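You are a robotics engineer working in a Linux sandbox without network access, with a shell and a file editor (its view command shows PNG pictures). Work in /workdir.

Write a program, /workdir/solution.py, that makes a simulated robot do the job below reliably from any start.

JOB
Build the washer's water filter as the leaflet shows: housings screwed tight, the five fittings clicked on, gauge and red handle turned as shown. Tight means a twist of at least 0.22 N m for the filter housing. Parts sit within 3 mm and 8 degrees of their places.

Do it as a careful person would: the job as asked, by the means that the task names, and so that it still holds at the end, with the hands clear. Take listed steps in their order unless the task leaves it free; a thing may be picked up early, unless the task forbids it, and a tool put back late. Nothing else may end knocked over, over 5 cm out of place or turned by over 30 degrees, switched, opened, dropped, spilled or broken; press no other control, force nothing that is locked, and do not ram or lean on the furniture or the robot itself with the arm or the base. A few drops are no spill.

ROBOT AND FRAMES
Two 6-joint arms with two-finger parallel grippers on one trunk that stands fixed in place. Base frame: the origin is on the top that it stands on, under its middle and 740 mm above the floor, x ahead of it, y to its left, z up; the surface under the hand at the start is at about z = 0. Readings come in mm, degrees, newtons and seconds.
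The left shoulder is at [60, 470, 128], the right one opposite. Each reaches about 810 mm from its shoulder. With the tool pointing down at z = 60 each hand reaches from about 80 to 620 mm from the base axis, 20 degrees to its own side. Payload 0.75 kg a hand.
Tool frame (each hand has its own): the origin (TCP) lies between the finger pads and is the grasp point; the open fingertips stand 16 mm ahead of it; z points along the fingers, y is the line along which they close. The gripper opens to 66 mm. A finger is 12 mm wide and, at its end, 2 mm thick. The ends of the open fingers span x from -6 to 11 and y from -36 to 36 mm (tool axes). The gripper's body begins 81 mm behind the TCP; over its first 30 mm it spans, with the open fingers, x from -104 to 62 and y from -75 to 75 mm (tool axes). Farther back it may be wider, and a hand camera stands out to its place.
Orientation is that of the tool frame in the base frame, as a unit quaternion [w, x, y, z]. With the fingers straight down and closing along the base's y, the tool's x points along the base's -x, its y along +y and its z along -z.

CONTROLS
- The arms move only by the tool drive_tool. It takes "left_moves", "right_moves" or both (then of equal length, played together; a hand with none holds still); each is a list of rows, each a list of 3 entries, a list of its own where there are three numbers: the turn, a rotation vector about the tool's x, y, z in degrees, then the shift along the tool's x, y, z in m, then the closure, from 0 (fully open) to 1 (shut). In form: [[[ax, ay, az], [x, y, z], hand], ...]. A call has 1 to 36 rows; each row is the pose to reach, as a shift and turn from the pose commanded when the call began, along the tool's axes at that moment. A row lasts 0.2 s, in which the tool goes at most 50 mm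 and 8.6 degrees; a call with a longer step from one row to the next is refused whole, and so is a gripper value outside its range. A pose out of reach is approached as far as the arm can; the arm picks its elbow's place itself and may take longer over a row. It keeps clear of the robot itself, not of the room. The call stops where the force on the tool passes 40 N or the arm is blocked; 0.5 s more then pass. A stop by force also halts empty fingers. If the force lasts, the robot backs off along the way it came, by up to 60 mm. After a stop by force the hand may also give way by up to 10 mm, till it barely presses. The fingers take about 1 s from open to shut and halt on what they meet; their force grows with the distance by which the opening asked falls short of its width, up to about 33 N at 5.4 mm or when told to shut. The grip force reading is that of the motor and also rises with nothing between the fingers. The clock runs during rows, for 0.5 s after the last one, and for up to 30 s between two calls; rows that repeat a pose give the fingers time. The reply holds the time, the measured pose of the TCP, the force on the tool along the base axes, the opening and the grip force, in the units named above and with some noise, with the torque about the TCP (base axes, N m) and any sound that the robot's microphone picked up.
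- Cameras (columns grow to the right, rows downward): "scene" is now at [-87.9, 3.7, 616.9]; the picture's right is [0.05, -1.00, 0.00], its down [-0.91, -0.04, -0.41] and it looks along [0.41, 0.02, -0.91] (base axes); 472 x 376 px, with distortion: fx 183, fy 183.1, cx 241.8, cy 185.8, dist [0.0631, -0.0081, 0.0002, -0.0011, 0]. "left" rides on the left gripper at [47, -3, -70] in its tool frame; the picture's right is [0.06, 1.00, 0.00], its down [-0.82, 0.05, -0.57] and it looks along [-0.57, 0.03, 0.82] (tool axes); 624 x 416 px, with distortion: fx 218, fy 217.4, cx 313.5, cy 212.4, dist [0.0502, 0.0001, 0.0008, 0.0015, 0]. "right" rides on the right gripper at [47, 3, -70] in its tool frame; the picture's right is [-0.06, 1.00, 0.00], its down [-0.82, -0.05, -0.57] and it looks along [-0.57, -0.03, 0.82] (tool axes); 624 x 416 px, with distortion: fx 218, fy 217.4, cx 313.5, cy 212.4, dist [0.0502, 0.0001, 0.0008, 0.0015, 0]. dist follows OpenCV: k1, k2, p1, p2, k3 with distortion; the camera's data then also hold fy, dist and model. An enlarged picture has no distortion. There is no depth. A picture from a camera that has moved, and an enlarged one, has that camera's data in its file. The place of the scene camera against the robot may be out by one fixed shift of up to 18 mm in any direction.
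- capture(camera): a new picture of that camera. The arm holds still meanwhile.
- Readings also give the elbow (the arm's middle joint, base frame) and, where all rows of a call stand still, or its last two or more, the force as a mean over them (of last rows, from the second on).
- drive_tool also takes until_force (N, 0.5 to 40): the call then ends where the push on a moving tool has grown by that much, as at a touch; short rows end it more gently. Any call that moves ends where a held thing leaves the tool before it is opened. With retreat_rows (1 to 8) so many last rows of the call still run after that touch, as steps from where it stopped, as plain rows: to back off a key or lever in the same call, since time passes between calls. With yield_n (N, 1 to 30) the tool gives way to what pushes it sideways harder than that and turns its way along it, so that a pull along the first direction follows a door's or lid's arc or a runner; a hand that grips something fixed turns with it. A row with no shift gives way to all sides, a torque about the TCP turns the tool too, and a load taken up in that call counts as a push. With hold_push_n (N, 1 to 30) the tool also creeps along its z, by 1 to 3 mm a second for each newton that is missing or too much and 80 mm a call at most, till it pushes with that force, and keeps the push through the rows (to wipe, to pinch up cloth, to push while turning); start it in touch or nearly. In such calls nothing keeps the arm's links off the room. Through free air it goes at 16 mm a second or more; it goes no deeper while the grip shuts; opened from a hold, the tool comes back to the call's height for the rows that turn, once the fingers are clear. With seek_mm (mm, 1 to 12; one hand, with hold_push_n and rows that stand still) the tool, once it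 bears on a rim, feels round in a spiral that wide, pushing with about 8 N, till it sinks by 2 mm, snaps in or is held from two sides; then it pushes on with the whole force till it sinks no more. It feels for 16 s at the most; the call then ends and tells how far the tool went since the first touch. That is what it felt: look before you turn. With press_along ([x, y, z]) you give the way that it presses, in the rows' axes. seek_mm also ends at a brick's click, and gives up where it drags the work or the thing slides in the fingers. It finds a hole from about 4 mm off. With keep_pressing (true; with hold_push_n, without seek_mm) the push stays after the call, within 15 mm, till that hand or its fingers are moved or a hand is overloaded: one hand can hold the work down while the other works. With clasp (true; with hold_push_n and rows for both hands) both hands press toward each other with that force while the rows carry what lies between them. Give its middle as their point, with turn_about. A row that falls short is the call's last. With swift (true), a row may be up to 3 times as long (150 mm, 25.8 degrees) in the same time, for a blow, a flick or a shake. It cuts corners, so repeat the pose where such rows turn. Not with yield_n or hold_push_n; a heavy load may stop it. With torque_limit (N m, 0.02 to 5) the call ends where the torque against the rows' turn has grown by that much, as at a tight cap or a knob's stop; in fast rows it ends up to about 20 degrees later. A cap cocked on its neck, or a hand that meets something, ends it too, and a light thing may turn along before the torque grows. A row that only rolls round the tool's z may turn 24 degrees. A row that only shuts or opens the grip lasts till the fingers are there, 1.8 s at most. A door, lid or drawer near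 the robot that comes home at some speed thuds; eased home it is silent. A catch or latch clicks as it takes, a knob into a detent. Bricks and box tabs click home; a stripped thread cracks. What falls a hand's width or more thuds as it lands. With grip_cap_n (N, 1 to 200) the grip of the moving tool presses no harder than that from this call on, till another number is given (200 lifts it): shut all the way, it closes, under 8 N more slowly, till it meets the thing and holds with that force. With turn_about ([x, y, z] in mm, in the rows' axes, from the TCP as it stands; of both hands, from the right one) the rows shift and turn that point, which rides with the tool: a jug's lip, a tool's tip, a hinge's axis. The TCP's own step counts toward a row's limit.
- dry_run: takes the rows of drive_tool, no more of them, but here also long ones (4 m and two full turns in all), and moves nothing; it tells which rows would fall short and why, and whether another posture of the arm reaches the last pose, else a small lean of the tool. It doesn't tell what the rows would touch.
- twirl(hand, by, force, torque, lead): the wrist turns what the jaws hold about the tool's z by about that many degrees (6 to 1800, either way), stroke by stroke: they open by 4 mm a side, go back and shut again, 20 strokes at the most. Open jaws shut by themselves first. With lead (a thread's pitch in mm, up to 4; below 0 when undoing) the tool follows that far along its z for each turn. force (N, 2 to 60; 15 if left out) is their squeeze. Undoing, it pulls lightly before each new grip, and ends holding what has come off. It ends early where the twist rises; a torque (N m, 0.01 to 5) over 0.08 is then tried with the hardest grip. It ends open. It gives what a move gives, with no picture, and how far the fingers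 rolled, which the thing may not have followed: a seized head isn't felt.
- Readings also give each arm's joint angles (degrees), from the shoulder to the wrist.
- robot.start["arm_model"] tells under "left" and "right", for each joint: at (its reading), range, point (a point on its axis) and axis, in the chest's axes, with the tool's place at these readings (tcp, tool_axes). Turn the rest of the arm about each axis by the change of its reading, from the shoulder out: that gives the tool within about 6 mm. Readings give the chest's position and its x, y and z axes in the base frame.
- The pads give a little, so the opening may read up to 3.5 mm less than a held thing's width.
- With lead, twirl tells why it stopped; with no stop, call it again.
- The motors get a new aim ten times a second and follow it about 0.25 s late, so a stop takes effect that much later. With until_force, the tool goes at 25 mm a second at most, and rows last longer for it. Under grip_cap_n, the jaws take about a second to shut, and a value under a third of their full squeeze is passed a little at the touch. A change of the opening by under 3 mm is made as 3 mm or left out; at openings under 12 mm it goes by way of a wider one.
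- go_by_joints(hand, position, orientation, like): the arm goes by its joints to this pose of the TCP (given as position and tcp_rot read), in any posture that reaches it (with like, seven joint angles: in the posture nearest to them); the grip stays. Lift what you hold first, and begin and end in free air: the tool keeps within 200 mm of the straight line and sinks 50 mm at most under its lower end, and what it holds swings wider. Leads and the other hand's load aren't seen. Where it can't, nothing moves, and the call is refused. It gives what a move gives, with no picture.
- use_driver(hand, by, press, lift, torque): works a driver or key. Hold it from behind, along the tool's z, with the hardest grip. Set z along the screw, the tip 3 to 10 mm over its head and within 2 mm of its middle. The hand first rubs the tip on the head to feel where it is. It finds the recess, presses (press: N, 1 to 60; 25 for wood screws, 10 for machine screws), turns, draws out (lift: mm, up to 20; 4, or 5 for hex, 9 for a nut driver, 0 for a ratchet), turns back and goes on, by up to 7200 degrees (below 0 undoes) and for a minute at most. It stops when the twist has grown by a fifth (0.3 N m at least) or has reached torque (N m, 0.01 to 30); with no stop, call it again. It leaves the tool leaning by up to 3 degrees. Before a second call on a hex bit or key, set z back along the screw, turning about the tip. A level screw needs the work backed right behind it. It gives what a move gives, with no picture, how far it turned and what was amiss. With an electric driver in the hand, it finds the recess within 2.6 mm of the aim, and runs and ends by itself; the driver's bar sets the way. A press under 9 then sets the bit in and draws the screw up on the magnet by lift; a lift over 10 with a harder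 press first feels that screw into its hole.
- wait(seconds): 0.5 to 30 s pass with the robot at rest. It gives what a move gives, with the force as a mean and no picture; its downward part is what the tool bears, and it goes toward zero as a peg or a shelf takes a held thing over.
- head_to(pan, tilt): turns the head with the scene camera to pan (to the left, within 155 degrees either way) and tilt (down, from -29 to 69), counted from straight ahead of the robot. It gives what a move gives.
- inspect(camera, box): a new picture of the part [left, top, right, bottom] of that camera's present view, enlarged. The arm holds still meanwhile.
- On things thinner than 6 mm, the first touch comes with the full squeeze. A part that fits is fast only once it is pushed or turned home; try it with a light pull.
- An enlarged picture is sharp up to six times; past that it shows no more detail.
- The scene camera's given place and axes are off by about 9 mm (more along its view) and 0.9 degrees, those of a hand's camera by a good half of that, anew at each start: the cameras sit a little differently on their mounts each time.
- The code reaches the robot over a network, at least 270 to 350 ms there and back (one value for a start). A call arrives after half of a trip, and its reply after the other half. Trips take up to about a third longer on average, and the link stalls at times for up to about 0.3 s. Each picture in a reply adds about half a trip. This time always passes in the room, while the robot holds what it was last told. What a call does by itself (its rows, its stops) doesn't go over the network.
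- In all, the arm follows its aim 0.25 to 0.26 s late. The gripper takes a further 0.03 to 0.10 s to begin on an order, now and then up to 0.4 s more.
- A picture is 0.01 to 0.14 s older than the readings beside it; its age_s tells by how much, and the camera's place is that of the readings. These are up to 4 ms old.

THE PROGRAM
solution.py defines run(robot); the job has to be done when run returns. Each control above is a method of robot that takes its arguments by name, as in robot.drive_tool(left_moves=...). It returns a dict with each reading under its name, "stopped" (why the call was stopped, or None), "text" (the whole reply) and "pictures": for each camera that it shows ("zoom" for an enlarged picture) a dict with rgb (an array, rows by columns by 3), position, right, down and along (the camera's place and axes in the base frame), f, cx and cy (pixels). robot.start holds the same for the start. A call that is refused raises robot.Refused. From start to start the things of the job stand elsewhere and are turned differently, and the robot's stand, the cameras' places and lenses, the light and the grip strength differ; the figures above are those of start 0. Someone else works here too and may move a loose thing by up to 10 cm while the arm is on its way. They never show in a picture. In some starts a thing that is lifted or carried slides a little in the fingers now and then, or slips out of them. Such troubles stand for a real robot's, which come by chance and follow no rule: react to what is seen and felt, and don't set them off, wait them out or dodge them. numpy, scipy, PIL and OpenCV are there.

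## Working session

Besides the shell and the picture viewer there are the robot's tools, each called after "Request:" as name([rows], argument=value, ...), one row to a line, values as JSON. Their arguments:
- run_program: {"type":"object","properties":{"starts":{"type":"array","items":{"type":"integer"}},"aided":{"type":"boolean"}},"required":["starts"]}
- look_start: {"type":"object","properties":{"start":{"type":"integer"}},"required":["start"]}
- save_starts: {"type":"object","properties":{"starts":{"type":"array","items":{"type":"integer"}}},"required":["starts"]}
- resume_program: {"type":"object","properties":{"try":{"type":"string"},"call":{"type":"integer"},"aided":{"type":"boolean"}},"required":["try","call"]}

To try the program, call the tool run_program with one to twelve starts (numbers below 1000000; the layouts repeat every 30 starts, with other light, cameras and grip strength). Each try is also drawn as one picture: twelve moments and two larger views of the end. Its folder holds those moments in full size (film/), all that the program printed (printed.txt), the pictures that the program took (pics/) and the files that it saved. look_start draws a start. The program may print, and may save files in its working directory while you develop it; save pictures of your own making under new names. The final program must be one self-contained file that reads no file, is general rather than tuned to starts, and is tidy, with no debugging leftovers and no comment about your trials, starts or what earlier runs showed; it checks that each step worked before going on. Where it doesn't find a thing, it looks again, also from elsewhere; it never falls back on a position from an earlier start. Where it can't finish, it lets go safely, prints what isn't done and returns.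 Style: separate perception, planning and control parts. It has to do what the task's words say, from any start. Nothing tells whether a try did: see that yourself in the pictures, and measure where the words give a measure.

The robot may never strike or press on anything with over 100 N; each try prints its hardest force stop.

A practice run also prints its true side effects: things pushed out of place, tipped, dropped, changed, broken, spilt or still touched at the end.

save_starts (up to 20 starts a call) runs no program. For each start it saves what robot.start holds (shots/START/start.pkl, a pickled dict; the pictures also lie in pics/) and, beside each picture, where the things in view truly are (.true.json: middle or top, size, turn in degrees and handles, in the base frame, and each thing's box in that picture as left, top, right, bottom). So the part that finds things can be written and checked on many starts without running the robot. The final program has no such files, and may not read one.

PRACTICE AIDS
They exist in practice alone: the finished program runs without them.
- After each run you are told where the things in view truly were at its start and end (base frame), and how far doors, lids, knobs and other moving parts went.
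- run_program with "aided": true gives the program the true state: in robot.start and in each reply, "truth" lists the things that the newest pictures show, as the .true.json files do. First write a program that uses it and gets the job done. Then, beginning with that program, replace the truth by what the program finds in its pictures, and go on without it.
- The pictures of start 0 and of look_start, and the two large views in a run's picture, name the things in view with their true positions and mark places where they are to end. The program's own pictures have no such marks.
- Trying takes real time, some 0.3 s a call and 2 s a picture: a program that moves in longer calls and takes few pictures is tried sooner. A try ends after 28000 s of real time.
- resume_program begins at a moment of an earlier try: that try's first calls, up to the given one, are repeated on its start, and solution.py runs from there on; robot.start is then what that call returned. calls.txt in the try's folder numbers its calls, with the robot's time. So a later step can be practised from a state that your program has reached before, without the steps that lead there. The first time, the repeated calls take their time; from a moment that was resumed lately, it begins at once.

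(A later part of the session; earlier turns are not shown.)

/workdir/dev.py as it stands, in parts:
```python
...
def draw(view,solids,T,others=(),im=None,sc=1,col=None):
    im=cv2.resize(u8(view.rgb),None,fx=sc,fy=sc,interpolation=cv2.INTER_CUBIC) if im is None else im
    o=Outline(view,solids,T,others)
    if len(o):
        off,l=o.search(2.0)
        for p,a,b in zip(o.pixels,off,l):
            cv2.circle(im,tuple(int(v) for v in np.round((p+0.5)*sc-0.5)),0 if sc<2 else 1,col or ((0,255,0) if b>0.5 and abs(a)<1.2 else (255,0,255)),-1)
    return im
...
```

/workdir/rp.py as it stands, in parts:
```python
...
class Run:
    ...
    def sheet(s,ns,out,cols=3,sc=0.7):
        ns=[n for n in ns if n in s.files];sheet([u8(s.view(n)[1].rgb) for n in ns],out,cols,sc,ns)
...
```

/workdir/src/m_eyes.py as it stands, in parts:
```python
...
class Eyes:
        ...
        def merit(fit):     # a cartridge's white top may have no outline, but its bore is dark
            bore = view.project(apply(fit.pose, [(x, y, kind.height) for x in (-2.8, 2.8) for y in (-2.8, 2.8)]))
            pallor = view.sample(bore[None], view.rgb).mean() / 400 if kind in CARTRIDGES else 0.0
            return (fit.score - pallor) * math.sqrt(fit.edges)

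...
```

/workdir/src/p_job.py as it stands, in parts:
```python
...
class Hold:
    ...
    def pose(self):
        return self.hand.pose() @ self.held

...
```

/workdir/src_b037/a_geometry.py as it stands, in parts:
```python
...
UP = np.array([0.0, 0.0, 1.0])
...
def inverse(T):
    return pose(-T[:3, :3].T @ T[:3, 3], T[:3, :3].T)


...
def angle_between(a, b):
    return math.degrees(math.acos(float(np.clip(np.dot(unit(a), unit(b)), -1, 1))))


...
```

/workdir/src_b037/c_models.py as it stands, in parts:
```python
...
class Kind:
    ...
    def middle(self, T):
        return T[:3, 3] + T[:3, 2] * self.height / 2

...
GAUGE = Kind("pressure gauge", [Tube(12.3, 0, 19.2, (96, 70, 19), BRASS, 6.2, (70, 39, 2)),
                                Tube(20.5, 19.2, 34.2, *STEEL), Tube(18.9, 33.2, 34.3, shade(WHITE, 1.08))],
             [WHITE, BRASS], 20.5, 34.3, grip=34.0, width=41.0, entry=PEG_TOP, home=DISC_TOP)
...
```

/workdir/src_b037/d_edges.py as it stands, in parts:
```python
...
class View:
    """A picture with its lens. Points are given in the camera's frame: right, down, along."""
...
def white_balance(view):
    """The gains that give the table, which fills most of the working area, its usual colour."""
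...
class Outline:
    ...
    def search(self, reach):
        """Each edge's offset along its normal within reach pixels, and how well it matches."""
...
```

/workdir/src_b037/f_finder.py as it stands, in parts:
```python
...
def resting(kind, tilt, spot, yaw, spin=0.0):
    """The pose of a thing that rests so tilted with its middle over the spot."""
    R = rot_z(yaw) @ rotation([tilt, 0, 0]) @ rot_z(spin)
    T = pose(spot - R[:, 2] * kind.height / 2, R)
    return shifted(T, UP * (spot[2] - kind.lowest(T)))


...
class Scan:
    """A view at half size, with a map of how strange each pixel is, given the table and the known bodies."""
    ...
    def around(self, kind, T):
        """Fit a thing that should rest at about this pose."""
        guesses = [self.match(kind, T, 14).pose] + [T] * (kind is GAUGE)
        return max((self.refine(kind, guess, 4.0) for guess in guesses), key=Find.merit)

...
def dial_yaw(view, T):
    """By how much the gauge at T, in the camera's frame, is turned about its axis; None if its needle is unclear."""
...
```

```bash
cd /workdir && grep -nE "#" solution.py | grep -v "====" | cut -c1-150; cat chk035.py | head -20; cat finalcheck.py
```

```text
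22:# Geometry (millimetres and degrees throughout; a pose is a 4 x 4 matrix)
106:# Solids: the pieces from which the models of the parts and of the fingers are made
224:# Models of the things (z runs from a part's mouth to its top) and of the robot
231:STEEL = (105, 98, 75), (125, 122, 105)      # it mirrors the table, so its colour tells little
278:    keys: list              # the colours by which it is looked for
281:    grip: float = 0.0       # the TCP's height over the mouth
282:    width: float = 0.0      # between the fingers
283:    entry: float = 0.0      # the mouth's height where it first meets its seat
284:    home: float = 0.0       # the mouth's height when it is home
285:    press: float = 0.0      # the opening with which the fingertips press on its top
327:HEADED = (HANDLE, GAUGE)        # the parts that have to be turned as the leaflet shows
373:# The arms' kinematics
450:# Perception: fitting the outline of a model to the edges in a picture
453:PIXEL_ORIGIN = 0.5      # the cameras' data count from the first pixel's corner, the arrays from its middle
658:# Perception: what the pictures tell about the errors of the arms and the cameras
756:# Perception: finding things by the colours that nothing known explains
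759:UPRIGHT, LYING, INVERTED = 0, 90, 180       # a posture is the angle between a part's axis and the vertical
760:TIPPED = {GAUGE: 67, HANDLE: 122}           # other tilts in which these parts come to rest on their sides
932:        if kind is GAUGE and find.score:        # its steel case mirrors the table, and so does its dial in the shade
990:# Perception: keeping the world and the calibration up to date with the three cameras
1000:        self.vain_searches = []         # the kinds that were looked for everywhere and not found
1044:    # ---------------------------------------------------------------- the head camera
1106:    # ---------------------------------------------------------------- the hand cameras
1194:        def merit(fit):     # a cartridge's white top may have no outline, but its bore is dark
1216:# Planning: what stands where, and how much room there is
1240:    felt: float = math.inf      # the height to which it was last pushed down
1384:# Planning: grasps, and the moves that bring a part upright to the hand that can mount it
1388:FOLDED = 134        # with the elbow bent further, the hand may come too near the arm's foot
1389:STRETCHED = 48      # with the elbow straighter, the arm is too stiff for fine work
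1647:# Control: moving one hand accurately with soft, sticky joints
1650:JOINT_STIFFNESS = np.array([43.0, 265.0, 227.0, 10.0, 37.0, 12.0])      # N m per radian
1858:# Control: taking, putting down and mounting the parts
1861:TIGHT_TWIST, ROLL_FRICTION = 0.36, 0.07     # N m, as the motors tell them
1862:NUDGE = (1.0, 1.0, 0.4)                     # how far work on the manifold may shift and turn it
1895:    # ---------------------------------------------------------------- getting about
1923:    # ---------------------------------------------------------------- getting to know the table
1998:    # ---------------------------------------------------------------- taking and putting down
2027:        if hand.reading("wrist_force")[2] > free + 6:       # a fingertip bears on something
2054:        def is_clear(T):    # also as the part really sits in the fingers
2082:    # ---------------------------------------------------------------- mounting
2107:        if part.kind in CARTRIDGES and hand.in_step:        # it would keep any lean that the push has given it
2241:    # ---------------------------------------------------------------- screwing
2273:        for roll in range(first, last - 39, 40):            # the stroke begins where the manifold shows
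2297:    # ---------------------------------------------------------------- the job
from finalcheck import check
check(210,(209,7,-107),[],[(236,-1,89),(261,83,89),(211,-86,89)],sed=(261,83,80),car=(235,-1,80),res=(211,-86,80),inl=(215,149,59),out=(135,-115,59),han=(194,80,53,-108),cap=(175,17,48),gau=(156,-46,55,-106))
check(211,(217,-10,-98),[(234,-101,39),(244,-14,39)],[(245,-13,89),(256,74,89),(233,-101,89)],sed=(256,75,80),car=(245,-14,80),res=(233,-101,80),inl=(199,132,59),out=(163,-142,59),han=(190,60,53,84),cap=(181,-5,48),gau=(173,-70,55,-98))
check(212,(263,-60,-83),[(291,-56,39),(301,-144,39),(280,32,39)],[(280,31,89),(290,-56,89),(301,-144,89)],sed=(279,31,80),car=(290,-57,80),res=(301,-144,80),inl=(210,73,59),out=(243,-201,59),han=(219,1,53,94),cap=(227,-64,48),gau=(235,-130,55,-84))
check(213,(230,99,-92),[(255,9,39),(260,186,39),(257,97,39)],[(258,98,89),(255,10,89),(260,186,89)],sed=(259,186,82),car=(257,98,80),res=(256,10,80),inl=(197,237,59),out=(190,-38,59),han=(195,166,53,90),cap=(194,100,48),gau=(192,34,55,-92))
check(214,(147,-11,-95),[(174,-13,39),(167,-101,39),(183,74,39)],[(182,75,89),(175,-13,89),(168,-101,89)],sed=(182,75,80),car=(175,-14,80),res=(168,-102,80),inl=(123,130,59),out=(100,-145,59),han=(117,58,53,84),cap=(111,-8,48),gau=(106,-74,55,-95))
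check(215,(272,35,-92),[(297,-53,39),(302,123,39),(299,35,39)],[(300,34,89),(297,-54,89),(302,122,89)],sed=(302,123,80),car=(300,35,80),res=(296,-54,80),inl=(240,174,59),out=(231,-102,59),han=(238,102,53,-91),cap=(236,36,48),gau=(234,-30,55,-91))
check(216,(205,-45,-83),[(243,-129,39),(222,46,38),(233,-41,39)],[(233,-42,89),(222,46,89),(243,-129,89)],sed=(222,46,80),car=(233,-42,80),res=(243,-130,80),inl=(153,88,59),out=(185,-186,60),han=(161,16,53,95),cap=(169,-49,48),gau=(177,-115,55,-83))
check(217,(278,-24,-91),[(305,-113,39),(308,63,39)],[(307,63,89),(305,-113,89),(306,-25,89)],sed=(307,64,80),car=(307,-25,80),res=(306,-113,80),inl=(244,114,59),out=(241,-162,59),han=(243,42,53,89),cap=(242,-24,48),gau=(241,-90,55,-90))
check(218,(277,-77,-90),[(305,-165,39)],[(305,-77,89),(305,-165,89),(305,11,89)],sed=(305,11,80),car=(304,-78,80),res=(305,-165,80),inl=(240,61,59),out=(241,-215,59),han=(241,-11,53,89),cap=(241,-77,48),gau=(241,-143,55,-91))
check(219,(301,-69,-88),[(325,20,39),(331,-156,39),(330,-68,39)],[(326,20,89),(332,-156,89),(329,-68,89)],sed=(327,20,80),car=(330,-69,80),res=(333,-157,81),inl=(261,68,59),out=(270,-208,59),han=(263,-4,53,-87),cap=(265,-70,48),gau=(267,-136,55,-89))
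check(220,(154,10,81),[(127,14,39),(140,100,39),(113,-73,39)],[(140,101,97),(113,-73,89),(127,14,89)],sed=(113,-74,80),car=(126,13,80),res=(140,101,80),inl=(169,-132,60),out=(211,141,59),han=(180,-61,53,-99),cap=(190,4,48),gau=(200,69,56,84))
check(221,(262,9,-94),[(283,-81,39),(296,93,39)],[(290,7,89),(283,-81,89),(296,94,89)],sed=(295,95,80),car=(289,6,80),res=(283,-82,80),inl=(236,149,60),out=(216,-126,59),han=(231,77,53,86),cap=(226,11,48),gau=(221,-55,55,-94))
# end places as reported by run_program, typed in: manifold (x,y,yaw), then parts (x,y,z[,yaw])
import numpy as np,sys,json
SEAT=dict(sed=(-88,28,80.2),car=(0,28,80.2),res=(88,28,80.2),inl=(-138,-36,59.3),out=(138,-36,59.3),han=(-66,-36,53),cap=(0,-36,48),gau=(66,-36,55))
def check(n,m,col,hou,**parts):
    a=np.radians(m[2]);R=np.array([[np.cos(a),np.sin(a)],[-np.sin(a),np.cos(a)]])
    loc=lambda p:np.array([*R@(np.array(p[:2])-m[:2]),p[2]])
    e={k:np.linalg.norm(loc(p)-SEAT[k]) for k,p in parts.items()}
    for tag,ps,z in(('col',col,38.5),('hou',hou,89.2)):
        for i,p in enumerate(ps): e[tag+str(i)]=min(np.linalg.norm(loc(p)-(x,28,z)) for x in(-88,0,88))
    w=max(e,key=e.get)
    print(n,'parts',len(e),'worst %s %.1f mm'%(w,e[w]),'handle %+d gauge %+d deg'%((parts['han'][3]-m[2]+90)%180-90,(parts['gau'][3]-m[2]+180)%360-180))
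if __name__=='__main__':
  check(20,(305,-50,-90),[(333,-50,38),(333,38,39),(334,-138,39)],[(333,-50,89),(333,38,89),(333,-138,89)],sed=(332,39,80),car=(333,-51,80),res=(332,-139,80),inl=(269,88,59),out=(269,-188,59),han=(269,16,53,88),cap=(269,-50,48),gau=(269,-116,55,-90))
  check(21,(351,-13,102),[(342,-105,39),(324,-19,39),(305,67,39)],[(305,67,89),(342,-105,89),(324,-19,89)],sed=(341,-106,81),car=(323,-20,82),res=(304,68,81),inl=(415,-140,59),out=(357,130,59),han=(400,-70,53,103),cap=(386,-5,48),gau=(372,59,55,102))
  check(22,(243,-103,77),[(215,-97,39),(236,-11,39),(196,-182,39)],[(196,-182,89),(236,-11,89),(216,-96,89)],sed=(195,-183,80),car=(215,-97,80),res=(236,-11,80),inl=(247,-245,59),out=(309,24,59),han=(263,-175,53,-104),cap=(278,-111,48),gau=(293,-46,55,77))
  check(23,(303,-56,-89),[(332,-143,39)],[(331,-56,89),(332,-144,89),(330,32,89)],sed=(330,33,80),car=(331,-57,81),res=(332,-144,80),inl=(265,81,59),out=(269,-195,60),han=(266,9,53,-88),cap=(267,-57,48),gau=(268,-123,55,-90))
  check(24,(211,-11,-108),[(210,-103,39),(237,-20,39),(266,64,39)],[(266,64,89),(211,-104,89),(238,-20,89)],sed=(266,63,80),car=(238,-20,80),res=(210,-104,80),inl=(220,131,59),out=(134,-131,59),han=(198,63,53,-108),cap=(177,0,48),gau=(157,-63,55,-108))
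  check(25,(304,134,-90),[(331,222,39),(331,134,39),(331,46,39)],[(332,222,89),(332,134,89),(332,46,89)],sed=(332,223,80),car=(332,135,80),res=(333,47,80),inl=(267,272,59),out=(268,-4,59),han=(268,200,53,-89),cap=(268,134,48),gau=(268,68,55,-90))
  check(26,(231,-52,135),[(272,-134,39),(211,-73,39),(150,-10,39)],[(211,-72,89),(149,-9,89),(273,-135,89)],sed=(273,-134,80),car=(211,-73,80),res=(150,-10,80),inl=(354,-125,59),out=(160,71,59),han=(303,-74,53,139),cap=(257,-27,48),gau=(210,20,55,135))
  check(27,(222,-1,-90),[(250,-1,39),(250,-89,39),(251,87,39)],[(250,-1,89),(251,87,89),(250,-89,89)],sed=(250,88,80),car=(251,-1,80),res=(250,-90,81),inl=(187,137,59),out=(186,-139,59),han=(187,65,53,88),cap=(186,-1,48),gau=(186,-67,55,-90))
  check(28,(291,58,-90),[(319,58,39),(318,146,39),(320,-30,39)],[(319,58,89),(320,-30,89),(319,146,89)],sed=(318,147,80),car=(319,59,80),res=(320,-31,81),inl=(254,196,59),out=(256,-80,59),han=(255,124,53,-90),cap=(255,58,48),gau=(255,-8,55,-89))
  check(29,(258,-66,94),[(237,-156,39),(223,19,39)],[(230,-68,89),(236,-156,89),(223,20,89)],sed=(235,-157,81),car=(229,-69,81),res=(223,19,80),inl=(303,-201,59),out=(283,74,59),han=(298,-129,53,96),cap=(293,-63,48),gau=(289,2,55,95))
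```

```bash
cd /workdir && cp solution.py v/final_c.py && cp -r src src_b038 && md5sum solution.py
```

```text
333a91af59a7d10855c2f6c6ea247cff  solution.py
```

Request:
run_program(starts=[222,223,224,225,226,227,228,229,230,231,232,233], aided=false)

```text
start 222: the program ran to its end; ended at 3323 s after 3498 calls; force stops 0; side effects: none; picture: runs/038_start222/film.png
truly, at the start (base frame, mm): filter manifold middle [275.0, -72.0, 34.0], turned -97.0 degrees; sealing collar middle [426.0, 105.0, 5.0], turned 73.0 degrees; sediment cartridge middle [28.0, -115.0, 46.0], turned -170.0 degrees; sealing collar middle [408.0, 321.0, 5.0], turned 176.0 degrees; carbon cartridge middle [497.0, -110.0, 46.0], turned 174.0 degrees; sealing collar middle [424.0, 207.0, 5.0], turned -95.0 degrees; resin cartridge middle [465.0, -269.0, 46.0], turned 161.0 degrees; filter housing middle [288.0, 247.0, 27.0], turned 41.0 degrees; filter housing middle [481.0, -12.0, 27.0], turned -145.0 degrees; filter housing middle [119.0, 141.0, 27.0], turned -46.0 degrees; inlet coupling middle [233.0, -399.0, 13.0], turned -20.0 degrees; outlet coupling middle [398.0, -71.0, 13.0], turned 84.0 degrees; valve handle middle [411.0, -201.0, 12.0], turned -80.0 degrees; bleed cap middle [350.0, -511.0, 10.0], turned -1.0 degrees; pressure gauge middle [125.0, -318.0, 17.0], turned 85.0 degrees; filter leaflet middle [676.0, 2.0, 133.0], turned -95.0 degrees
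truly, at the end (base frame, mm): filter manifold middle [274.0, -77.0, 34.0], turned -97.0 degrees; sealing collar middle [312.0, 7.0, 39.0], turned 61.0 degrees; sediment cartridge middle [313.0, 6.0, 81.0], turned -84.0 degrees; sealing collar middle [292.0, -168.0, 38.0], turned -145.0 degrees; carbon cartridge middle [302.0, -81.0, 81.0], turned 132.0 degrees; resin cartridge middle [291.0, -168.0, 81.0], turned -178.0 degrees; filter housing middle [291.0, -168.0, 89.0], turned 101.0 degrees; filter housing middle [313.0, 7.0, 89.0], turned 67.0 degrees; filter housing middle [302.0, -81.0, 89.0], turned 78.0 degrees; inlet coupling middle [255.0, 64.0, 59.0], turned -114.0 degrees; outlet coupling middle [221.0, -210.0, 60.0], turned 128.0 degrees; valve handle middle [246.0, -7.0, 53.0], turned 82.0 degrees; bleed cap middle [238.0, -73.0, 48.0], turned 82.0 degrees; pressure gauge middle [208.0, -295.0, 17.0], turned 121.0 degrees
pressure gauge: stopped in row 5 (right hand): the held thing left the tool; the commanded pose is now the measured one
pressure gauge: the pressure gauge does not get to its seat
pressure gauge: the pressure gauge is not where it was
pressure gauge: the pressure gauge is not where it was
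pressure gauge: the pressure gauge does not get to its seat
pressure gauge: the pressure gauge is not where it was
pressure gauge: the pressure gauge is not where it was
pressure gauge: the pressure gauge does not get to its seat
Not done: pressure gauge

start 223: the program ran to its end; ended at 1928 s after 1729 calls; force stops 0; side effects: none; picture: runs/038_start223/film.png
truly, at the start (base frame, mm): filter manifold middle [251.0, 2.0, 34.0], turned -91.0 degrees; sealing collar middle [378.0, 314.0, 5.0], turned -1.0 degrees; sediment cartridge middle [227.0, -387.0, 46.0], turned 163.0 degrees; sealing collar middle [298.0, 229.0, 5.0], turned 22.0 degrees; carbon cartridge middle [228.0, -236.0, 46.0], turned -132.0 degrees; sealing collar middle [15.0, 161.0, 5.0], turned 176.0 degrees; resin cartridge middle [291.0, -323.0, 46.0], turned 43.0 degrees; filter housing middle [390.0, 76.0, 27.0], turned 107.0 degrees; filter housing middle [203.0, 417.0, 27.0], turned -100.0 degrees; filter housing middle [397.0, 414.0, 27.0], turned -133.0 degrees; inlet coupling middle [197.0, -312.0, 13.0], turned 8.0 degrees; outlet coupling middle [-7.0, -257.0, 13.0], turned 167.0 degrees; valve handle middle [402.0, -429.0, 12.0], turned 44.0 degrees; bleed cap middle [279.0, -383.0, 10.0], turned 63.0 degrees; pressure gauge middle [401.0, -143.0, 17.0], turned -133.0 degrees; filter leaflet middle [612.0, -47.0, 133.0], turned -73.0 degrees
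truly, at the end (base frame, mm): filter manifold middle [251.0, 1.0, 34.0], turned -91.0 degrees; sealing collar middle [278.0, -87.0, 39.0], turned -23.0 degrees; sediment cartridge middle [281.0, 89.0, 80.0], turned 103.0 degrees; sealing collar middle [282.0, 89.0, 39.0], turned 2.0 degrees; carbon cartridge middle [280.0, 1.0, 80.0], turned -137.0 degrees; sealing collar middle [279.0, 1.0, 38.0], turned -175.0 degrees; resin cartridge middle [277.0, -88.0, 80.0], turned 72.0 degrees; filter housing middle [281.0, 89.0, 89.0], turned -37.0 degrees; filter housing middle [279.0, 1.0, 89.0], turned -22.0 degrees; filter housing middle [277.0, -87.0, 89.0], turned 130.0 degrees; inlet coupling middle [219.0, 140.0, 59.0], turned 103.0 degrees; outlet coupling middle [212.0, -136.0, 59.0], turned 148.0 degrees; valve handle middle [217.0, 68.0, 53.0], turned -89.0 degrees; bleed cap middle [215.0, 2.0, 48.0], turned 151.0 degrees; pressure gauge middle [213.0, -64.0, 55.0], turned -91.0 degrees
The water filter is built.

start 224: the program ran to its end; ended at 2007 s after 1462 calls; force stops 0; side effects: none; picture: runs/038_start224/film.png
truly, at the start (base frame, mm): filter manifold middle [318.0, -29.0, 34.0], turned -100.0 degrees; sealing collar middle [197.0, 242.0, 5.0], turned -93.0 degrees; sediment cartridge middle [312.0, -303.0, 46.0], turned 47.0 degrees; sealing collar middle [416.0, 217.0, 5.0], turned -136.0 degrees; carbon cartridge middle [226.0, -388.0, 46.0], turned -115.0 degrees; sealing collar middle [276.0, 254.0, 5.0], turned -92.0 degrees; resin cartridge middle [118.0, -174.0, 46.0], turned -73.0 degrees; filter housing middle [495.0, 426.0, 27.0], turned -37.0 degrees; filter housing middle [514.0, 303.0, 27.0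], turned 5.0 degrees; filter housing middle [273.0, 365.0, 27.0], turned 158.0 degrees; inlet coupling middle [190.0, -296.0, 13.0], turned 33.0 degrees; outlet coupling middle [539.0, -261.0, 13.0], turned -106.0 degrees; valve handle middle [471.0, -230.0, 12.0], turned 124.0 degrees; bleed cap middle [447.0, -338.0, 10.0], turned -161.0 degrees; pressure gauge middle [109.0, -10.0, 17.0], turned -67.0 degrees; filter leaflet middle [680.0, 38.0, 133.0], turned -83.0 degrees
truly, at the end (base frame, mm): filter manifold middle [316.0, -28.0, 34.0], turned -99.0 degrees; sealing collar middle [329.0, -119.0, 39.0], turned -116.0 degrees; sediment cartridge middle [357.0, 54.0, 80.0], turned 9.0 degrees; sealing collar middle [358.0, 54.0, 39.0], turned -144.0 degrees; carbon cartridge middle [343.0, -33.0, 80.0], turned -95.0 degrees; sealing collar middle [344.0, -32.0, 39.0], turned 3.0 degrees; resin cartridge middle [330.0, -120.0, 80.0], turned -99.0 degrees; filter housing middle [330.0, -120.0, 89.0], turned 1.0 degrees; filter housing middle [358.0, 54.0, 89.0], turned 33.0 degrees; filter housing middle [344.0, -33.0, 89.0], turned -147.0 degrees; inlet coupling middle [303.0, 114.0, 59.0], turned -145.0 degrees; outlet coupling middle [259.0, -159.0, 59.0], turned 62.0 degrees; valve handle middle [291.0, 43.0, 53.0], turned -100.0 degrees; bleed cap middle [281.0, -23.0, 48.0], turned -109.0 degrees; pressure gauge middle [270.0, -88.0, 55.0], turned -99.0 degrees
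valve handle: there is no room to put the valve handle down
While clearing the hands: there is no room to put the valve handle down
While clearing the hands: there is no room to put the valve handle down
valve handle: a pose is out of reach
The water filter is built.

start 225: the program ran to its end; ended at 1917 s after 1545 calls; force stops 0; side effects: none; picture: runs/038_start225/film.png
truly, at the start (base frame, mm): filter manifold middle [252.0, 100.0, 34.0], turned -88.0 degrees; sealing collar middle [114.0, 171.0, 5.0], turned 29.0 degrees; sediment cartridge middle [367.0, -278.0, 46.0], turned 25.0 degrees; sealing collar middle [393.0, 254.0, 5.0], turned 15.0 degrees; carbon cartridge middle [409.0, -80.0, 46.0], turned -84.0 degrees; sealing collar middle [397.0, 9.0, 5.0], turned 41.0 degrees; resin cartridge middle [242.0, -237.0, 46.0], turned -92.0 degrees; filter housing middle [542.0, 352.0, 27.0], turned 174.0 degrees; filter housing middle [300.0, 383.0, 27.0], turned -90.0 degrees; filter housing middle [200.0, 408.0, 27.0], turned -132.0 degrees; inlet coupling middle [370.0, 104.0, 13.0], turned 173.0 degrees; outlet coupling middle [80.0, -51.0, 13.0], turned 42.0 degrees; valve handle middle [453.0, -226.0, 12.0], turned -48.0 degrees; bleed cap middle [162.0, -109.0, 10.0], turned -33.0 degrees; pressure gauge middle [162.0, -218.0, 17.0], turned -30.0 degrees; filter leaflet middle [608.0, 73.0, 133.0], turned -106.0 degrees
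truly, at the end (base frame, mm): filter manifold middle [252.0, 102.0, 34.0], turned -88.0 degrees; sealing collar middle [284.0, 15.0, 39.0], turned 29.0 degrees; sediment cartridge middle [278.0, 191.0, 80.0], turned 134.0 degrees; sealing collar middle [277.0, 191.0, 39.0], turned 6.0 degrees; carbon cartridge middle [281.0, 103.0, 80.0], turned -23.0 degrees; sealing collar middle [280.0, 103.0, 39.0], turned 71.0 degrees; resin cartridge middle [285.0, 15.0, 80.0], turned -94.0 degrees; filter housing middle [284.0, 15.0, 89.0], turned -116.0 degrees; filter housing middle [277.0, 191.0, 89.0], turned 57.0 degrees; filter housing middle [280.0, 103.0, 89.0], turned 67.0 degrees; inlet coupling middle [211.0, 238.0, 59.0], turned 61.0 degrees; outlet coupling middle [222.0, -37.0, 59.0], turned -179.0 degrees; valve handle middle [214.0, 166.0, 53.0], turned -87.0 degrees; bleed cap middle [216.0, 100.0, 48.0], turned -165.0 degrees; pressure gauge middle [219.0, 35.0, 55.0], turned -87.0 degrees
The water filter is built.

start 226: the program ran to its end; ended at 2066 s after 1723 calls; force stops 0; side effects: none; picture: runs/038_start226/film.png
truly, at the start (base frame, mm): filter manifold middle [169.0, -67.0, 34.0], turned 103.0 degrees; sealing collar middle [292.0, 343.0, 5.0], turned -121.0 degrees; sediment cartridge middle [420.0, -27.0, 46.0], turned 147.0 degrees; sealing collar middle [274.0, 223.0, 5.0], turned 75.0 degrees; carbon cartridge middle [318.0, 45.0, 46.0], turned -117.0 degrees; sealing collar middle [371.0, -111.0, 5.0], turned -164.0 degrees; resin cartridge middle [509.0, -126.0, 46.0], turned 59.0 degrees; filter housing middle [482.0, 307.0, 27.0], turned 38.0 degrees; filter housing middle [507.0, 169.0, 27.0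], turned 112.0 degrees; filter housing middle [381.0, 162.0, 27.0], turned -157.0 degrees; inlet coupling middle [195.0, -391.0, 13.0], turned 29.0 degrees; outlet coupling middle [606.0, -250.0, 13.0], turned 100.0 degrees; valve handle middle [451.0, -235.0, 12.0], turned -36.0 degrees; bleed cap middle [366.0, -189.0, 10.0], turned -44.0 degrees; pressure gauge middle [302.0, -326.0, 17.0], turned 118.0 degrees; filter leaflet middle [677.0, 34.0, 133.0], turned -95.0 degrees
truly, at the end (base frame, mm): filter manifold middle [169.0, -69.0, 34.0], turned 103.0 degrees; sealing collar middle [121.0, 10.0, 39.0], turned -155.0 degrees; sediment cartridge middle [161.0, -161.0, 82.0], turned -33.0 degrees; carbon cartridge middle [141.0, -75.0, 81.0], turned -91.0 degrees; resin cartridge middle [121.0, 10.0, 81.0], turned -122.0 degrees; filter housing middle [121.0, 10.0, 89.0], turned 40.0 degrees; filter housing middle [141.0, -75.0, 89.0], turned -174.0 degrees; filter housing middle [162.0, -161.0, 89.0], turned 70.0 degrees; inlet coupling middle [236.0, -195.0, 59.0], turned 133.0 degrees; outlet coupling middle [172.0, 74.0, 59.0], turned 88.0 degrees; valve handle middle [219.0, -124.0, 53.0], turned 102.0 degrees; bleed cap middle [204.0, -60.0, 48.0], turned -16.0 degrees; pressure gauge middle [188.0, 4.0, 55.0], turned 103.0 degrees
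sediment cartridge: a pose is out of reach
The water filter is built.

start 227: the program ran to its end; ended at 2034 s after 1647 calls; force stops 0; side effects: none; picture: runs/038_start227/film.png
truly, at the start (base frame, mm): filter manifold middle [295.0, -24.0, 34.0], turned -89.0 degrees; sealing collar middle [458.0, 96.0, 5.0], turned 78.0 degrees; sediment cartridge middle [478.0, -307.0, 46.0], turned 108.0 degrees; sealing collar middle [73.0, 209.0, 5.0], turned -154.0 degrees; carbon cartridge middle [468.0, -144.0, 46.0], turned 136.0 degrees; sealing collar middle [531.0, 226.0, 5.0], turned 159.0 degrees; resin cartridge middle [401.0, -142.0, 46.0], turned 12.0 degrees; filter housing middle [200.0, 357.0, 27.0], turned 37.0 degrees; filter housing middle [120.0, 93.0, 27.0], turned 91.0 degrees; filter housing middle [371.0, 238.0, 27.0], turned -74.0 degrees; inlet coupling middle [297.0, -281.0, 13.0], turned -83.0 degrees; outlet coupling middle [437.0, -27.0, 13.0], turned -86.0 degrees; valve handle middle [293.0, -449.0, 12.0], turned -166.0 degrees; bleed cap middle [193.0, -385.0, 10.0], turned 127.0 degrees; pressure gauge middle [443.0, -405.0, 17.0], turned -132.0 degrees; filter leaflet middle [674.0, -151.0, 133.0], turned -82.0 degrees
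truly, at the end (base frame, mm): filter manifold middle [295.0, -24.0, 34.0], turned -89.0 degrees; sealing collar middle [321.0, 64.0, 39.0], turned 73.0 degrees; sediment cartridge middle [322.0, 65.0, 80.0], turned -166.0 degrees; sealing collar middle [325.0, -111.0, 38.0], turned -178.0 degrees; carbon cartridge middle [324.0, -24.0, 80.0], turned 166.0 degrees; sealing collar middle [323.0, -24.0, 39.0], turned 100.0 degrees; resin cartridge middle [326.0, -112.0, 80.0], turned 10.0 degrees; filter housing middle [325.0, -111.0, 89.0], turned 18.0 degrees; filter housing middle [323.0, -23.0, 89.0], turned -32.0 degrees; filter housing middle [321.0, 64.0, 89.0], turned 31.0 degrees; inlet coupling middle [256.0, 113.0, 59.0], turned -27.0 degrees; outlet coupling middle [262.0, -163.0, 59.0], turned 109.0 degrees; valve handle middle [258.0, 41.0, 53.0], turned 90.0 degrees; bleed cap middle [259.0, -25.0, 48.0], turned 159.0 degrees; pressure gauge middle [261.0, -91.0, 55.0], turned -90.0 degrees
pressure gauge: stopped in row 12 (right hand): the held thing left the tool; the commanded pose is now the measured one
The water filter is built.

start 228: the program ran to its end; ended at 1834 s after 1340 calls; force stops 0; side effects: none; picture: runs/038_start228/film.png
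truly, at the start (base frame, mm): filter manifold middle [245.0, 58.0, 34.0], turned -30.0 degrees; sealing collar middle [370.0, 265.0, 5.0], turned 58.0 degrees; sediment cartridge middle [226.0, -282.0, 46.0], turned 50.0 degrees; sealing collar middle [38.0, 319.0, 5.0], turned 171.0 degrees; carbon cartridge middle [432.0, -269.0, 46.0], turned -115.0 degrees; sealing collar middle [437.0, 465.0, 5.0], turned -178.0 degrees; resin cartridge middle [471.0, -2.0, 46.0], turned 65.0 degrees; filter housing middle [357.0, 374.0, 27.0], turned 88.0 degrees; filter housing middle [496.0, 321.0, 27.0], turned -93.0 degrees; filter housing middle [163.0, 262.0, 27.0], turned 148.0 degrees; inlet coupling middle [423.0, -128.0, 13.0], turned -160.0 degrees; outlet coupling middle [483.0, -116.0, 13.0], turned 84.0 degrees; valve handle middle [328.0, -360.0, 12.0], turned -16.0 degrees; bleed cap middle [355.0, -261.0, 10.0], turned 158.0 degrees; pressure gauge middle [130.0, -216.0, 17.0], turned 135.0 degrees; filter leaflet middle [663.0, -61.0, 133.0], turned -81.0 degrees
truly, at the end (base frame, mm): filter manifold middle [245.0, 58.0, 34.0], turned -30.0 degrees; sediment cartridge middle [184.0, 126.0, 80.0], turned 80.0 degrees; sealing collar middle [259.0, 82.0, 39.0], turned -130.0 degrees; carbon cartridge middle [260.0, 82.0, 80.0], turned -44.0 degrees; sealing collar middle [335.0, 38.0, 39.0], turned 25.0 degrees; resin cartridge middle [336.0, 38.0, 80.0], turned 49.0 degrees; filter housing middle [335.0, 38.0, 89.0], turned 38.0 degrees; filter housing middle [259.0, 82.0, 89.0], turned 42.0 degrees; filter housing middle [183.0, 127.0, 89.0], turned 26.0 degrees; inlet coupling middle [107.0, 96.0, 59.0], turned -31.0 degrees; outlet coupling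 middle [346.0, -42.0, 59.0], turned -140.0 degrees; valve handle middle [170.0, 60.0, 53.0], turned -30.0 degrees; bleed cap middle [227.0, 27.0, 48.0], turned -128.0 degrees; pressure gauge middle [284.0, -6.0, 55.0], turned -30.0 degrees
collar: the collar is not where it was
The water filter is built.

start 229: the program ran to its end; ended at 2048 s after 1442 calls; force stops 0; side effects: none; picture: runs/038_start229/film.png
truly, at the start (base frame, mm): filter manifold middle [296.0, -66.0, 34.0], turned -90.0 degrees; sealing collar middle [413.0, 324.0, 5.0], turned -105.0 degrees; sediment cartridge middle [177.0, -288.0, 46.0], turned 105.0 degrees; sealing collar middle [455.0, 79.0, 5.0], turned -121.0 degrees; carbon cartridge middle [545.0, -264.0, 46.0], turned 88.0 degrees; sealing collar middle [141.0, 194.0, 5.0], turned -28.0 degrees; resin cartridge middle [90.0, -115.0, 46.0], turned 109.0 degrees; filter housing middle [234.0, 369.0, 27.0], turned 61.0 degrees; filter housing middle [512.0, -21.0, 27.0], turned 166.0 degrees; filter housing middle [296.0, 181.0, 27.0], turned 85.0 degrees; inlet coupling middle [410.0, -142.0, 13.0], turned -23.0 degrees; outlet coupling middle [452.0, -407.0, 13.0], turned 118.0 degrees; valve handle middle [415.0, -17.0, 12.0], turned 173.0 degrees; bleed cap middle [411.0, -196.0, 10.0], turned -39.0 degrees; pressure gauge middle [183.0, -211.0, 17.0], turned -89.0 degrees; filter leaflet middle [686.0, 54.0, 133.0], turned -87.0 degrees
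truly, at the end (base frame, mm): filter manifold middle [296.0, -65.0, 34.0], turned -90.0 degrees; sealing collar middle [325.0, -152.0, 39.0], turned -172.0 degrees; sediment cartridge middle [324.0, 24.0, 80.0], turned 151.0 degrees; sealing collar middle [324.0, 24.0, 39.0], turned -132.0 degrees; carbon cartridge middle [324.0, -65.0, 80.0], turned 115.0 degrees; sealing collar middle [324.0, -65.0, 39.0], turned 1.0 degrees; resin cartridge middle [324.0, -153.0, 80.0], turned 61.0 degrees; filter housing middle [325.0, -153.0, 89.0], turned 60.0 degrees; filter housing middle [323.0, 23.0, 89.0], turned 151.0 degrees; filter housing middle [324.0, -65.0, 89.0], turned 88.0 degrees; inlet coupling middle [259.0, 73.0, 59.0], turned -15.0 degrees; outlet coupling middle [261.0, -203.0, 59.0], turned 6.0 degrees; valve handle middle [259.0, 1.0, 53.0], turned -93.0 degrees; bleed cap middle [260.0, -65.0, 48.0], turned 7.0 degrees; pressure gauge middle [260.0, -131.0, 55.0], turned -90.0 degrees
The water filter is built.

start 230: the program ran to its end; ended at 1841 s after 1221 calls; force stops 0; side effects: none; picture: runs/038_start230/film.png
truly, at the start (base frame, mm): filter manifold middle [305.0, -50.0, 34.0], turned -90.0 degrees; sealing collar middle [442.0, -62.0, 5.0], turned 46.0 degrees; sediment cartridge middle [20.0, -304.0, 46.0], turned -14.0 degrees; sealing collar middle [441.0, 59.0, 5.0], turned 90.0 degrees; carbon cartridge middle [466.0, -184.0, 46.0], turned -75.0 degrees; sealing collar middle [506.0, 179.0, 5.0], turned 171.0 degrees; resin cartridge middle [313.0, -315.0, 46.0], turned 154.0 degrees; filter housing middle [429.0, 297.0, 27.0], turned -40.0 degrees; filter housing middle [314.0, 207.0, 27.0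], turned -115.0 degrees; filter housing middle [85.0, 278.0, 27.0], turned -84.0 degrees; inlet coupling middle [395.0, -327.0, 13.0], turned 31.0 degrees; outlet coupling middle [512.0, -370.0, 13.0], turned -7.0 degrees; valve handle middle [290.0, -390.0, 12.0], turned -23.0 degrees; bleed cap middle [322.0, -506.0, 10.0], turned -171.0 degrees; pressure gauge middle [184.0, -93.0, 17.0], turned 114.0 degrees; filter leaflet middle [662.0, -23.0, 133.0], turned -87.0 degrees
truly, at the end (base frame, mm): filter manifold middle [305.0, -49.0, 34.0], turned -90.0 degrees; sealing collar middle [333.0, -49.0, 39.0], turned 31.0 degrees; sediment cartridge middle [333.0, 40.0, 80.0], turned -24.0 degrees; sealing collar middle [333.0, 39.0, 39.0], turned 70.0 degrees; carbon cartridge middle [333.0, -50.0, 80.0], turned -46.0 degrees; sealing collar middle [333.0, -137.0, 38.0], turned 87.0 degrees; resin cartridge middle [333.0, -137.0, 80.0], turned 168.0 degrees; filter housing middle [333.0, -49.0, 89.0], turned 16.0 degrees; filter housing middle [333.0, 39.0, 89.0], turned 41.0 degrees; filter housing middle [333.0, -137.0, 89.0], turned -75.0 degrees; inlet coupling middle [269.0, 89.0, 59.0], turned 14.0 degrees; outlet coupling middle [269.0, -187.0, 59.0], turned 154.0 degrees; valve handle middle [269.0, 17.0, 53.0], turned 91.0 degrees; bleed cap middle [269.0, -49.0, 48.0], turned -96.0 degrees; pressure gauge middle [269.0, -115.0, 55.0], turned -91.0 degrees
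The water filter is built.

start 231: the program ran to its end; ended at 2006 s after 1262 calls; force stops 0; side effects: none; picture: runs/038_start231/film.png
truly, at the start (base frame, mm): filter manifold middle [353.0, -12.0, 34.0], turned 102.0 degrees; sealing collar middle [413.0, 224.0, 5.0], turned 109.0 degrees; sediment cartridge middle [266.0, -259.0, 46.0], turned 141.0 degrees; sealing collar middle [65.0, 188.0, 5.0], turned 24.0 degrees; carbon cartridge middle [341.0, -301.0, 46.0], turned 44.0 degrees; sealing collar middle [212.0, 434.0, 5.0], turned -77.0 degrees; resin cartridge middle [84.0, -95.0, 46.0], turned -75.0 degrees; filter housing middle [349.0, 359.0, 27.0], turned 10.0 degrees; filter housing middle [294.0, 239.0, 27.0], turned -98.0 degrees; filter housing middle [533.0, 280.0, 27.0], turned -8.0 degrees; inlet coupling middle [449.0, -385.0, 13.0], turned -94.0 degrees; outlet coupling middle [321.0, -372.0, 13.0], turned -136.0 degrees; valve handle middle [94.0, -303.0, 12.0], turned -21.0 degrees; bleed cap middle [119.0, -176.0, 10.0], turned 53.0 degrees; pressure gauge middle [186.0, -146.0, 17.0], turned 128.0 degrees; filter leaflet middle [687.0, -49.0, 133.0], turned -84.0 degrees
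truly, at the end (base frame, mm): filter manifold middle [353.0, -12.0, 34.0], turned 102.0 degrees; sealing collar middle [344.0, -103.0, 39.0], turned 59.0 degrees; sediment cartridge middle [343.0, -105.0, 81.0], turned 135.0 degrees; sealing collar middle [325.0, -17.0, 39.0], turned 66.0 degrees; carbon cartridge middle [326.0, -18.0, 80.0], turned 72.0 degrees; sealing collar middle [307.0, 69.0, 39.0], turned -153.0 degrees; resin cartridge middle [307.0, 68.0, 80.0], turned 175.0 degrees; filter housing middle [307.0, 69.0, 89.0], turned 55.0 degrees; filter housing middle [343.0, -104.0, 89.0], turned 133.0 degrees; filter housing middle [325.0, -18.0, 89.0], turned -92.0 degrees; inlet coupling middle [416.0, -139.0, 59.0], turned -5.0 degrees; outlet coupling middle [359.0, 131.0, 59.0], turned -33.0 degrees; valve handle middle [401.0, -69.0, 53.0], turned -79.0 degrees; bleed cap middle [388.0, -4.0, 48.0], turned -172.0 degrees; pressure gauge middle [374.0, 60.0, 55.0], turned 103.0 degrees
valve handle: the valve handle is not where it was
housing: a pose is out of reach
The water filter is built.

start 232: the program ran to its end; ended at 2048 s after 1439 calls; force stops 0; side effects: none; picture: runs/038_start232/film.png
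truly, at the start (base frame, mm): filter manifold middle [243.0, -102.0, 34.0], turned 77.0 degrees; sealing collar middle [466.0, 39.0, 5.0], turned -163.0 degrees; sediment cartridge middle [414.0, -425.0, 46.0], turned 111.0 degrees; sealing collar middle [414.0, 176.0, 5.0], turned -73.0 degrees; carbon cartridge middle [171.0, -368.0, 46.0], turned 28.0 degrees; sealing collar middle [145.0, 140.0, 5.0], turned -33.0 degrees; resin cartridge middle [609.0, -323.0, 46.0], turned 99.0 degrees; filter housing middle [487.0, -87.0, 27.0], turned 90.0 degrees; filter housing middle [179.0, 303.0, 27.0], turned 114.0 degrees; filter housing middle [300.0, 240.0, 27.0], turned 16.0 degrees; inlet coupling middle [403.0, -118.0, 13.0], turned -142.0 degrees; outlet coupling middle [267.0, -425.0, 13.0], turned -76.0 degrees; valve handle middle [334.0, -334.0, 12.0], turned -67.0 degrees; bleed cap middle [379.0, -57.0, 10.0], turned 53.0 degrees; pressure gauge middle [481.0, -294.0, 17.0], turned -19.0 degrees; filter leaflet middle [685.0, -51.0, 133.0], turned -91.0 degrees
truly, at the end (base frame, mm): filter manifold middle [243.0, -102.0, 34.0], turned 77.0 degrees; sealing collar middle [215.0, -96.0, 39.0], turned -166.0 degrees; sediment cartridge middle [194.0, -181.0, 80.0], turned 169.0 degrees; sealing collar middle [235.0, -11.0, 39.0], turned -100.0 degrees; carbon cartridge middle [214.0, -96.0, 80.0], turned 13.0 degrees; sealing collar middle [196.0, -182.0, 39.0], turned 7.0 degrees; resin cartridge middle [235.0, -10.0, 80.0], turned -90.0 degrees; filter housing middle [195.0, -181.0, 89.0], turned 134.0 degrees; filter housing middle [235.0, -10.0, 89.0], turned 12.0 degrees; filter housing middle [215.0, -96.0, 89.0], turned 118.0 degrees;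 inlet coupling middle [246.0, -245.0, 60.0], turned 136.0 degrees; outlet coupling middle [309.0, 24.0, 59.0], turned -44.0 degrees; valve handle middle [262.0, -175.0, 53.0], turned 76.0 degrees; bleed cap middle [278.0, -110.0, 48.0], turned 114.0 degrees; pressure gauge middle [293.0, -46.0, 55.0], turned 76.0 degrees
housing: stopped in row 6 (right hand): the held thing left the tool; the commanded pose is now the measured one
The water filter is built.

start 233: the program ran to its end; ended at 1873 s after 1410 calls; force stops 0; side effects: none; picture: runs/038_start233/film.png
truly, at the start (base frame, mm): filter manifold middle [303.0, -57.0, 34.0], turned -89.0 degrees; sealing collar middle [490.0, 101.0, 5.0], turned -93.0 degrees; sediment cartridge middle [424.0, -512.0, 46.0], turned 94.0 degrees; sealing collar middle [100.0, 286.0, 5.0], turned -115.0 degrees; carbon cartridge middle [485.0, -359.0, 46.0], turned -51.0 degrees; sealing collar middle [353.0, 363.0, 5.0], turned -156.0 degrees; resin cartridge middle [397.0, -363.0, 46.0], turned -10.0 degrees; filter housing middle [512.0, -147.0, 27.0], turned 77.0 degrees; filter housing middle [452.0, 257.0, 27.0], turned 174.0 degrees; filter housing middle [189.0, 183.0, 27.0], turned 38.0 degrees; inlet coupling middle [101.0, -132.0, 13.0], turned -177.0 degrees; outlet coupling middle [428.0, -133.0, 13.0], turned -4.0 degrees; valve handle middle [417.0, -225.0, 12.0], turned -65.0 degrees; bleed cap middle [302.0, -409.0, 10.0], turned -117.0 degrees; pressure gauge middle [310.0, -276.0, 17.0], turned 93.0 degrees; filter leaflet middle [691.0, -65.0, 133.0], turned -88.0 degrees
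truly, at the end (base frame, mm): filter manifold middle [304.0, -58.0, 34.0], turned -90.0 degrees; sediment cartridge middle [332.0, 30.0, 80.0], turned 109.0 degrees; carbon cartridge middle [331.0, -58.0, 80.0], turned -6.0 degrees; sealing collar middle [333.0, -146.0, 39.0], turned 137.0 degrees; resin cartridge middle [332.0, -147.0, 80.0], turned 21.0 degrees; filter housing middle [332.0, -58.0, 89.0], turned -93.0 degrees; filter housing middle [332.0, -146.0, 89.0], turned 71.0 degrees; filter housing middle [331.0, 30.0, 89.0], turned 120.0 degrees; inlet coupling middle [267.0, 80.0, 59.0], turned 104.0 degrees; outlet coupling middle [268.0, -196.0, 59.0], turned 120.0 degrees; valve handle middle [267.0, 8.0, 53.0], turned -88.0 degrees; bleed cap middle [268.0, -58.0, 48.0], turned -72.0 degrees; pressure gauge middle [268.0, -124.0, 55.0], turned -90.0 degrees
The water filter is built.
```

```bash
cd /workdir; cat strip.py; ls runs/038_start222/pics | grep png | wc -l; grep -n "scene\|inspect" runs/038_start222/calls.txt | awk '{print $1}' | cut -d: -f2 | tr '\n' ' ' | fold -w 200 | head; ls runs/038_start222/pics | grep scene.png | tr '\n' ' '
```

```text
# strip.py RUN from to out [cols scale]: contact sheet of the program's hand-camera pictures by file number
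import os,sys
from PIL import Image,ImageDraw
run,a,b,out=sys.argv[1],int(sys.argv[2]),int(sys.argv[3]),sys.argv[4];cols=int(sys.argv[5]) if len(sys.argv)>5 else 5;sc=float(sys.argv[6]) if len(sys.argv)>6 else 0.55
d=f'/workdir/runs/{run}/pics/'
fs=[f for n,f in sorted((int(f.split('_')[0]),f) for f in os.listdir(d) if f.endswith('.png')) if a<=n<=b and ('left' in f or 'right' in f)]
w,h=int(624*sc),int(416*sc);W=Image.new('RGB',(w*cols,h*-(-len(fs)//cols)))
for i,f in enumerate(fs):
    im=Image.open(d+f).convert('RGB').resize((w,h),Image.LANCZOS);ImageDraw.Draw(im).text((4,4),f[:-4],fill=(255,255,0));W.paste(im,(w*(i%cols),h*(i//cols)))
W.save(out);print(len(fs))
301
7 8 9 10 11 12 13 14 481 482 483 484 485 486 487 488 912 913 914 915 916 917 918 919 1209 1210 1211 1212 1213 1214 1215 1216 1286 1287 1288 1289 1290 1291 1292 1293 2102 2103 2104 2105 2106 2107 2108 
2109 2171 2172 2173 2174 2175 2176 2177 2178 2241 2242 2243 2244 2245 2246 2247 2248 2623 2624 2625 2626 2627 2628 2629 2630 000_scene.png 008_scene.png 1261_scene.png 1339_scene.png 2162_scene.png 2231_scene.png 2301_scene.png 2685_scene.png 521_scene.png 960_scene.png 
```

```bash
cd /workdir && python3 strip.py 038_start222 470 800 v/a.png 6 0.45
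```

```text
14
```

View /workdir/v/a.png

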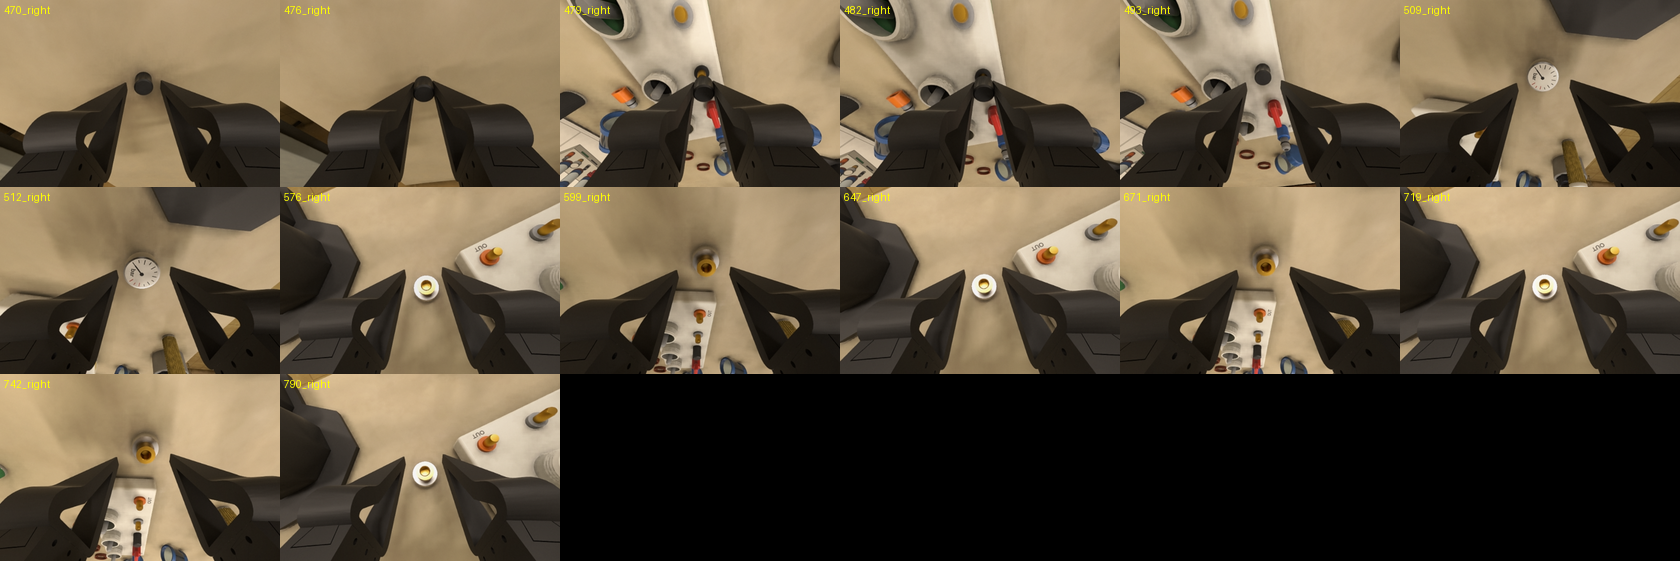

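```bash
cd /workdir && cat > t27.py <<'E'
# t27.py RUN file-number..: gauge hypotheses in pictures of an unaided run (stated cameras, no calibration)
from rp import *
run=sys.argv[1];d='/workdir/runs/'+run+'/pics/';ims=[]
def load(f):
    p=json.load(open(d+f[:-3]+'json'));p['rgb']=np.array(Image.open(d+f).convert('RGB'));return p
for n in sys.argv[2:]:
    f=next(f for f in os.listdir(d) if f.startswith(n+'_') and f.endswith('png'));name=f.split('_')[1][:-4]
    v=View(load(f),white_balance(View(load('000_'+name+'.png'))))
    scan=Scan(v,v.stated,[],[]);kind=GAUGE
    seeds=[s for s in scan.seeds(kind) if np.linalg.norm(s-[162,105])<30][:2]
    fs=scan.search(kind,lambda s:0.0,seeds)
    print(n,'seeds',seeds)
    for x in fs[:5]: print('   ',kind.middle(x.pose).round(),round(angle_between(x.pose[:3,2],UP)),round(x.area),round(float(x.share),2),round(x.score,2),'merit',round(x.merit()),dial_yaw(v,inverse(v.stated)@x.pose))
    if fs:
        spot=kind.middle(fs[0].pose)*[1,1,0]
        for tilt in (0,180):
            x=scan.around(kind,resting(kind,tilt,spot,0));print('   around',kind.middle(x.pose).round(),tilt,round(x.area),round(float(x.share),2),round(x.score,2),'merit',round(x.merit()))
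            ims.append(draw(v,kind.solids,inverse(v.stated)@x.pose,sc=4)[4*150:4*270,4*265:4*385])
sheet(ims,'v/a.png',4,0.9)
E
python3 t27.py 038_start222 576 599 790 512
```

```text
576 seeds [array([163.06, 111.85]), array([163.5, 113.2])]
    [ 220. -288.   16.] 0 660 0.5 0.32 merit 340 -3.939787273274902
    [ 220. -288.   16.] 0 660 0.5 0.31 merit 339 -3.943507477642413
   around [ 220. -288.   16.] 0 660 0.5 0.31 merit 340
   around [ 216. -289.   16.] 180 15 0.02 0.38 merit 9
599 seeds [array([161.45,  88.5 ]), array([175.13,  82.46])]
    [ 200. -278.   13.] 180 321 0.34 0.43 merit 201 None
    [ 200. -278.   13.] 180 321 0.34 0.42 merit 198 None
   around [ 199. -286.   17.] 0 660 0.5 0.21 merit 272
   around [ 200. -278.   13.] 180 322 0.34 0.43 merit 202
790 seeds [array([161.6 , 110.98]), array([162., 112.])]
    [ 220. -288.   17.] 0 660 0.5 0.26 merit 305 -9.415111145024952
    [ 215. -293.   17.] 0 660 0.5 0.26 merit 305 -172.9413505596621
   around [ 220. -287.   17.] 0 660 0.5 0.28 merit 317
   around [ 216. -289.   17.] 180 15 0.02 0.38 merit 9
512 seeds [array([158.97,  97.02])]
    [ 111. -290.   21.] 65 1139 0.82 0.56 merit 866 78.62019013523911
    [ 110. -289.   18.] 61 1176 0.82 0.5 merit 826 67.42190289614547
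    [ 112. -302.   13.] 0 1131 0.84 0.42 merit 705 79.6922455399615
    [ 112. -287.   12.] 66 1038 0.8 0.35 merit 575 None
   around [ 112. -302.   13.] 0 1132 0.84 0.43 merit 708
   around [ 111. -295.   17.] 180 32 0.03 0.27 merit 15
```

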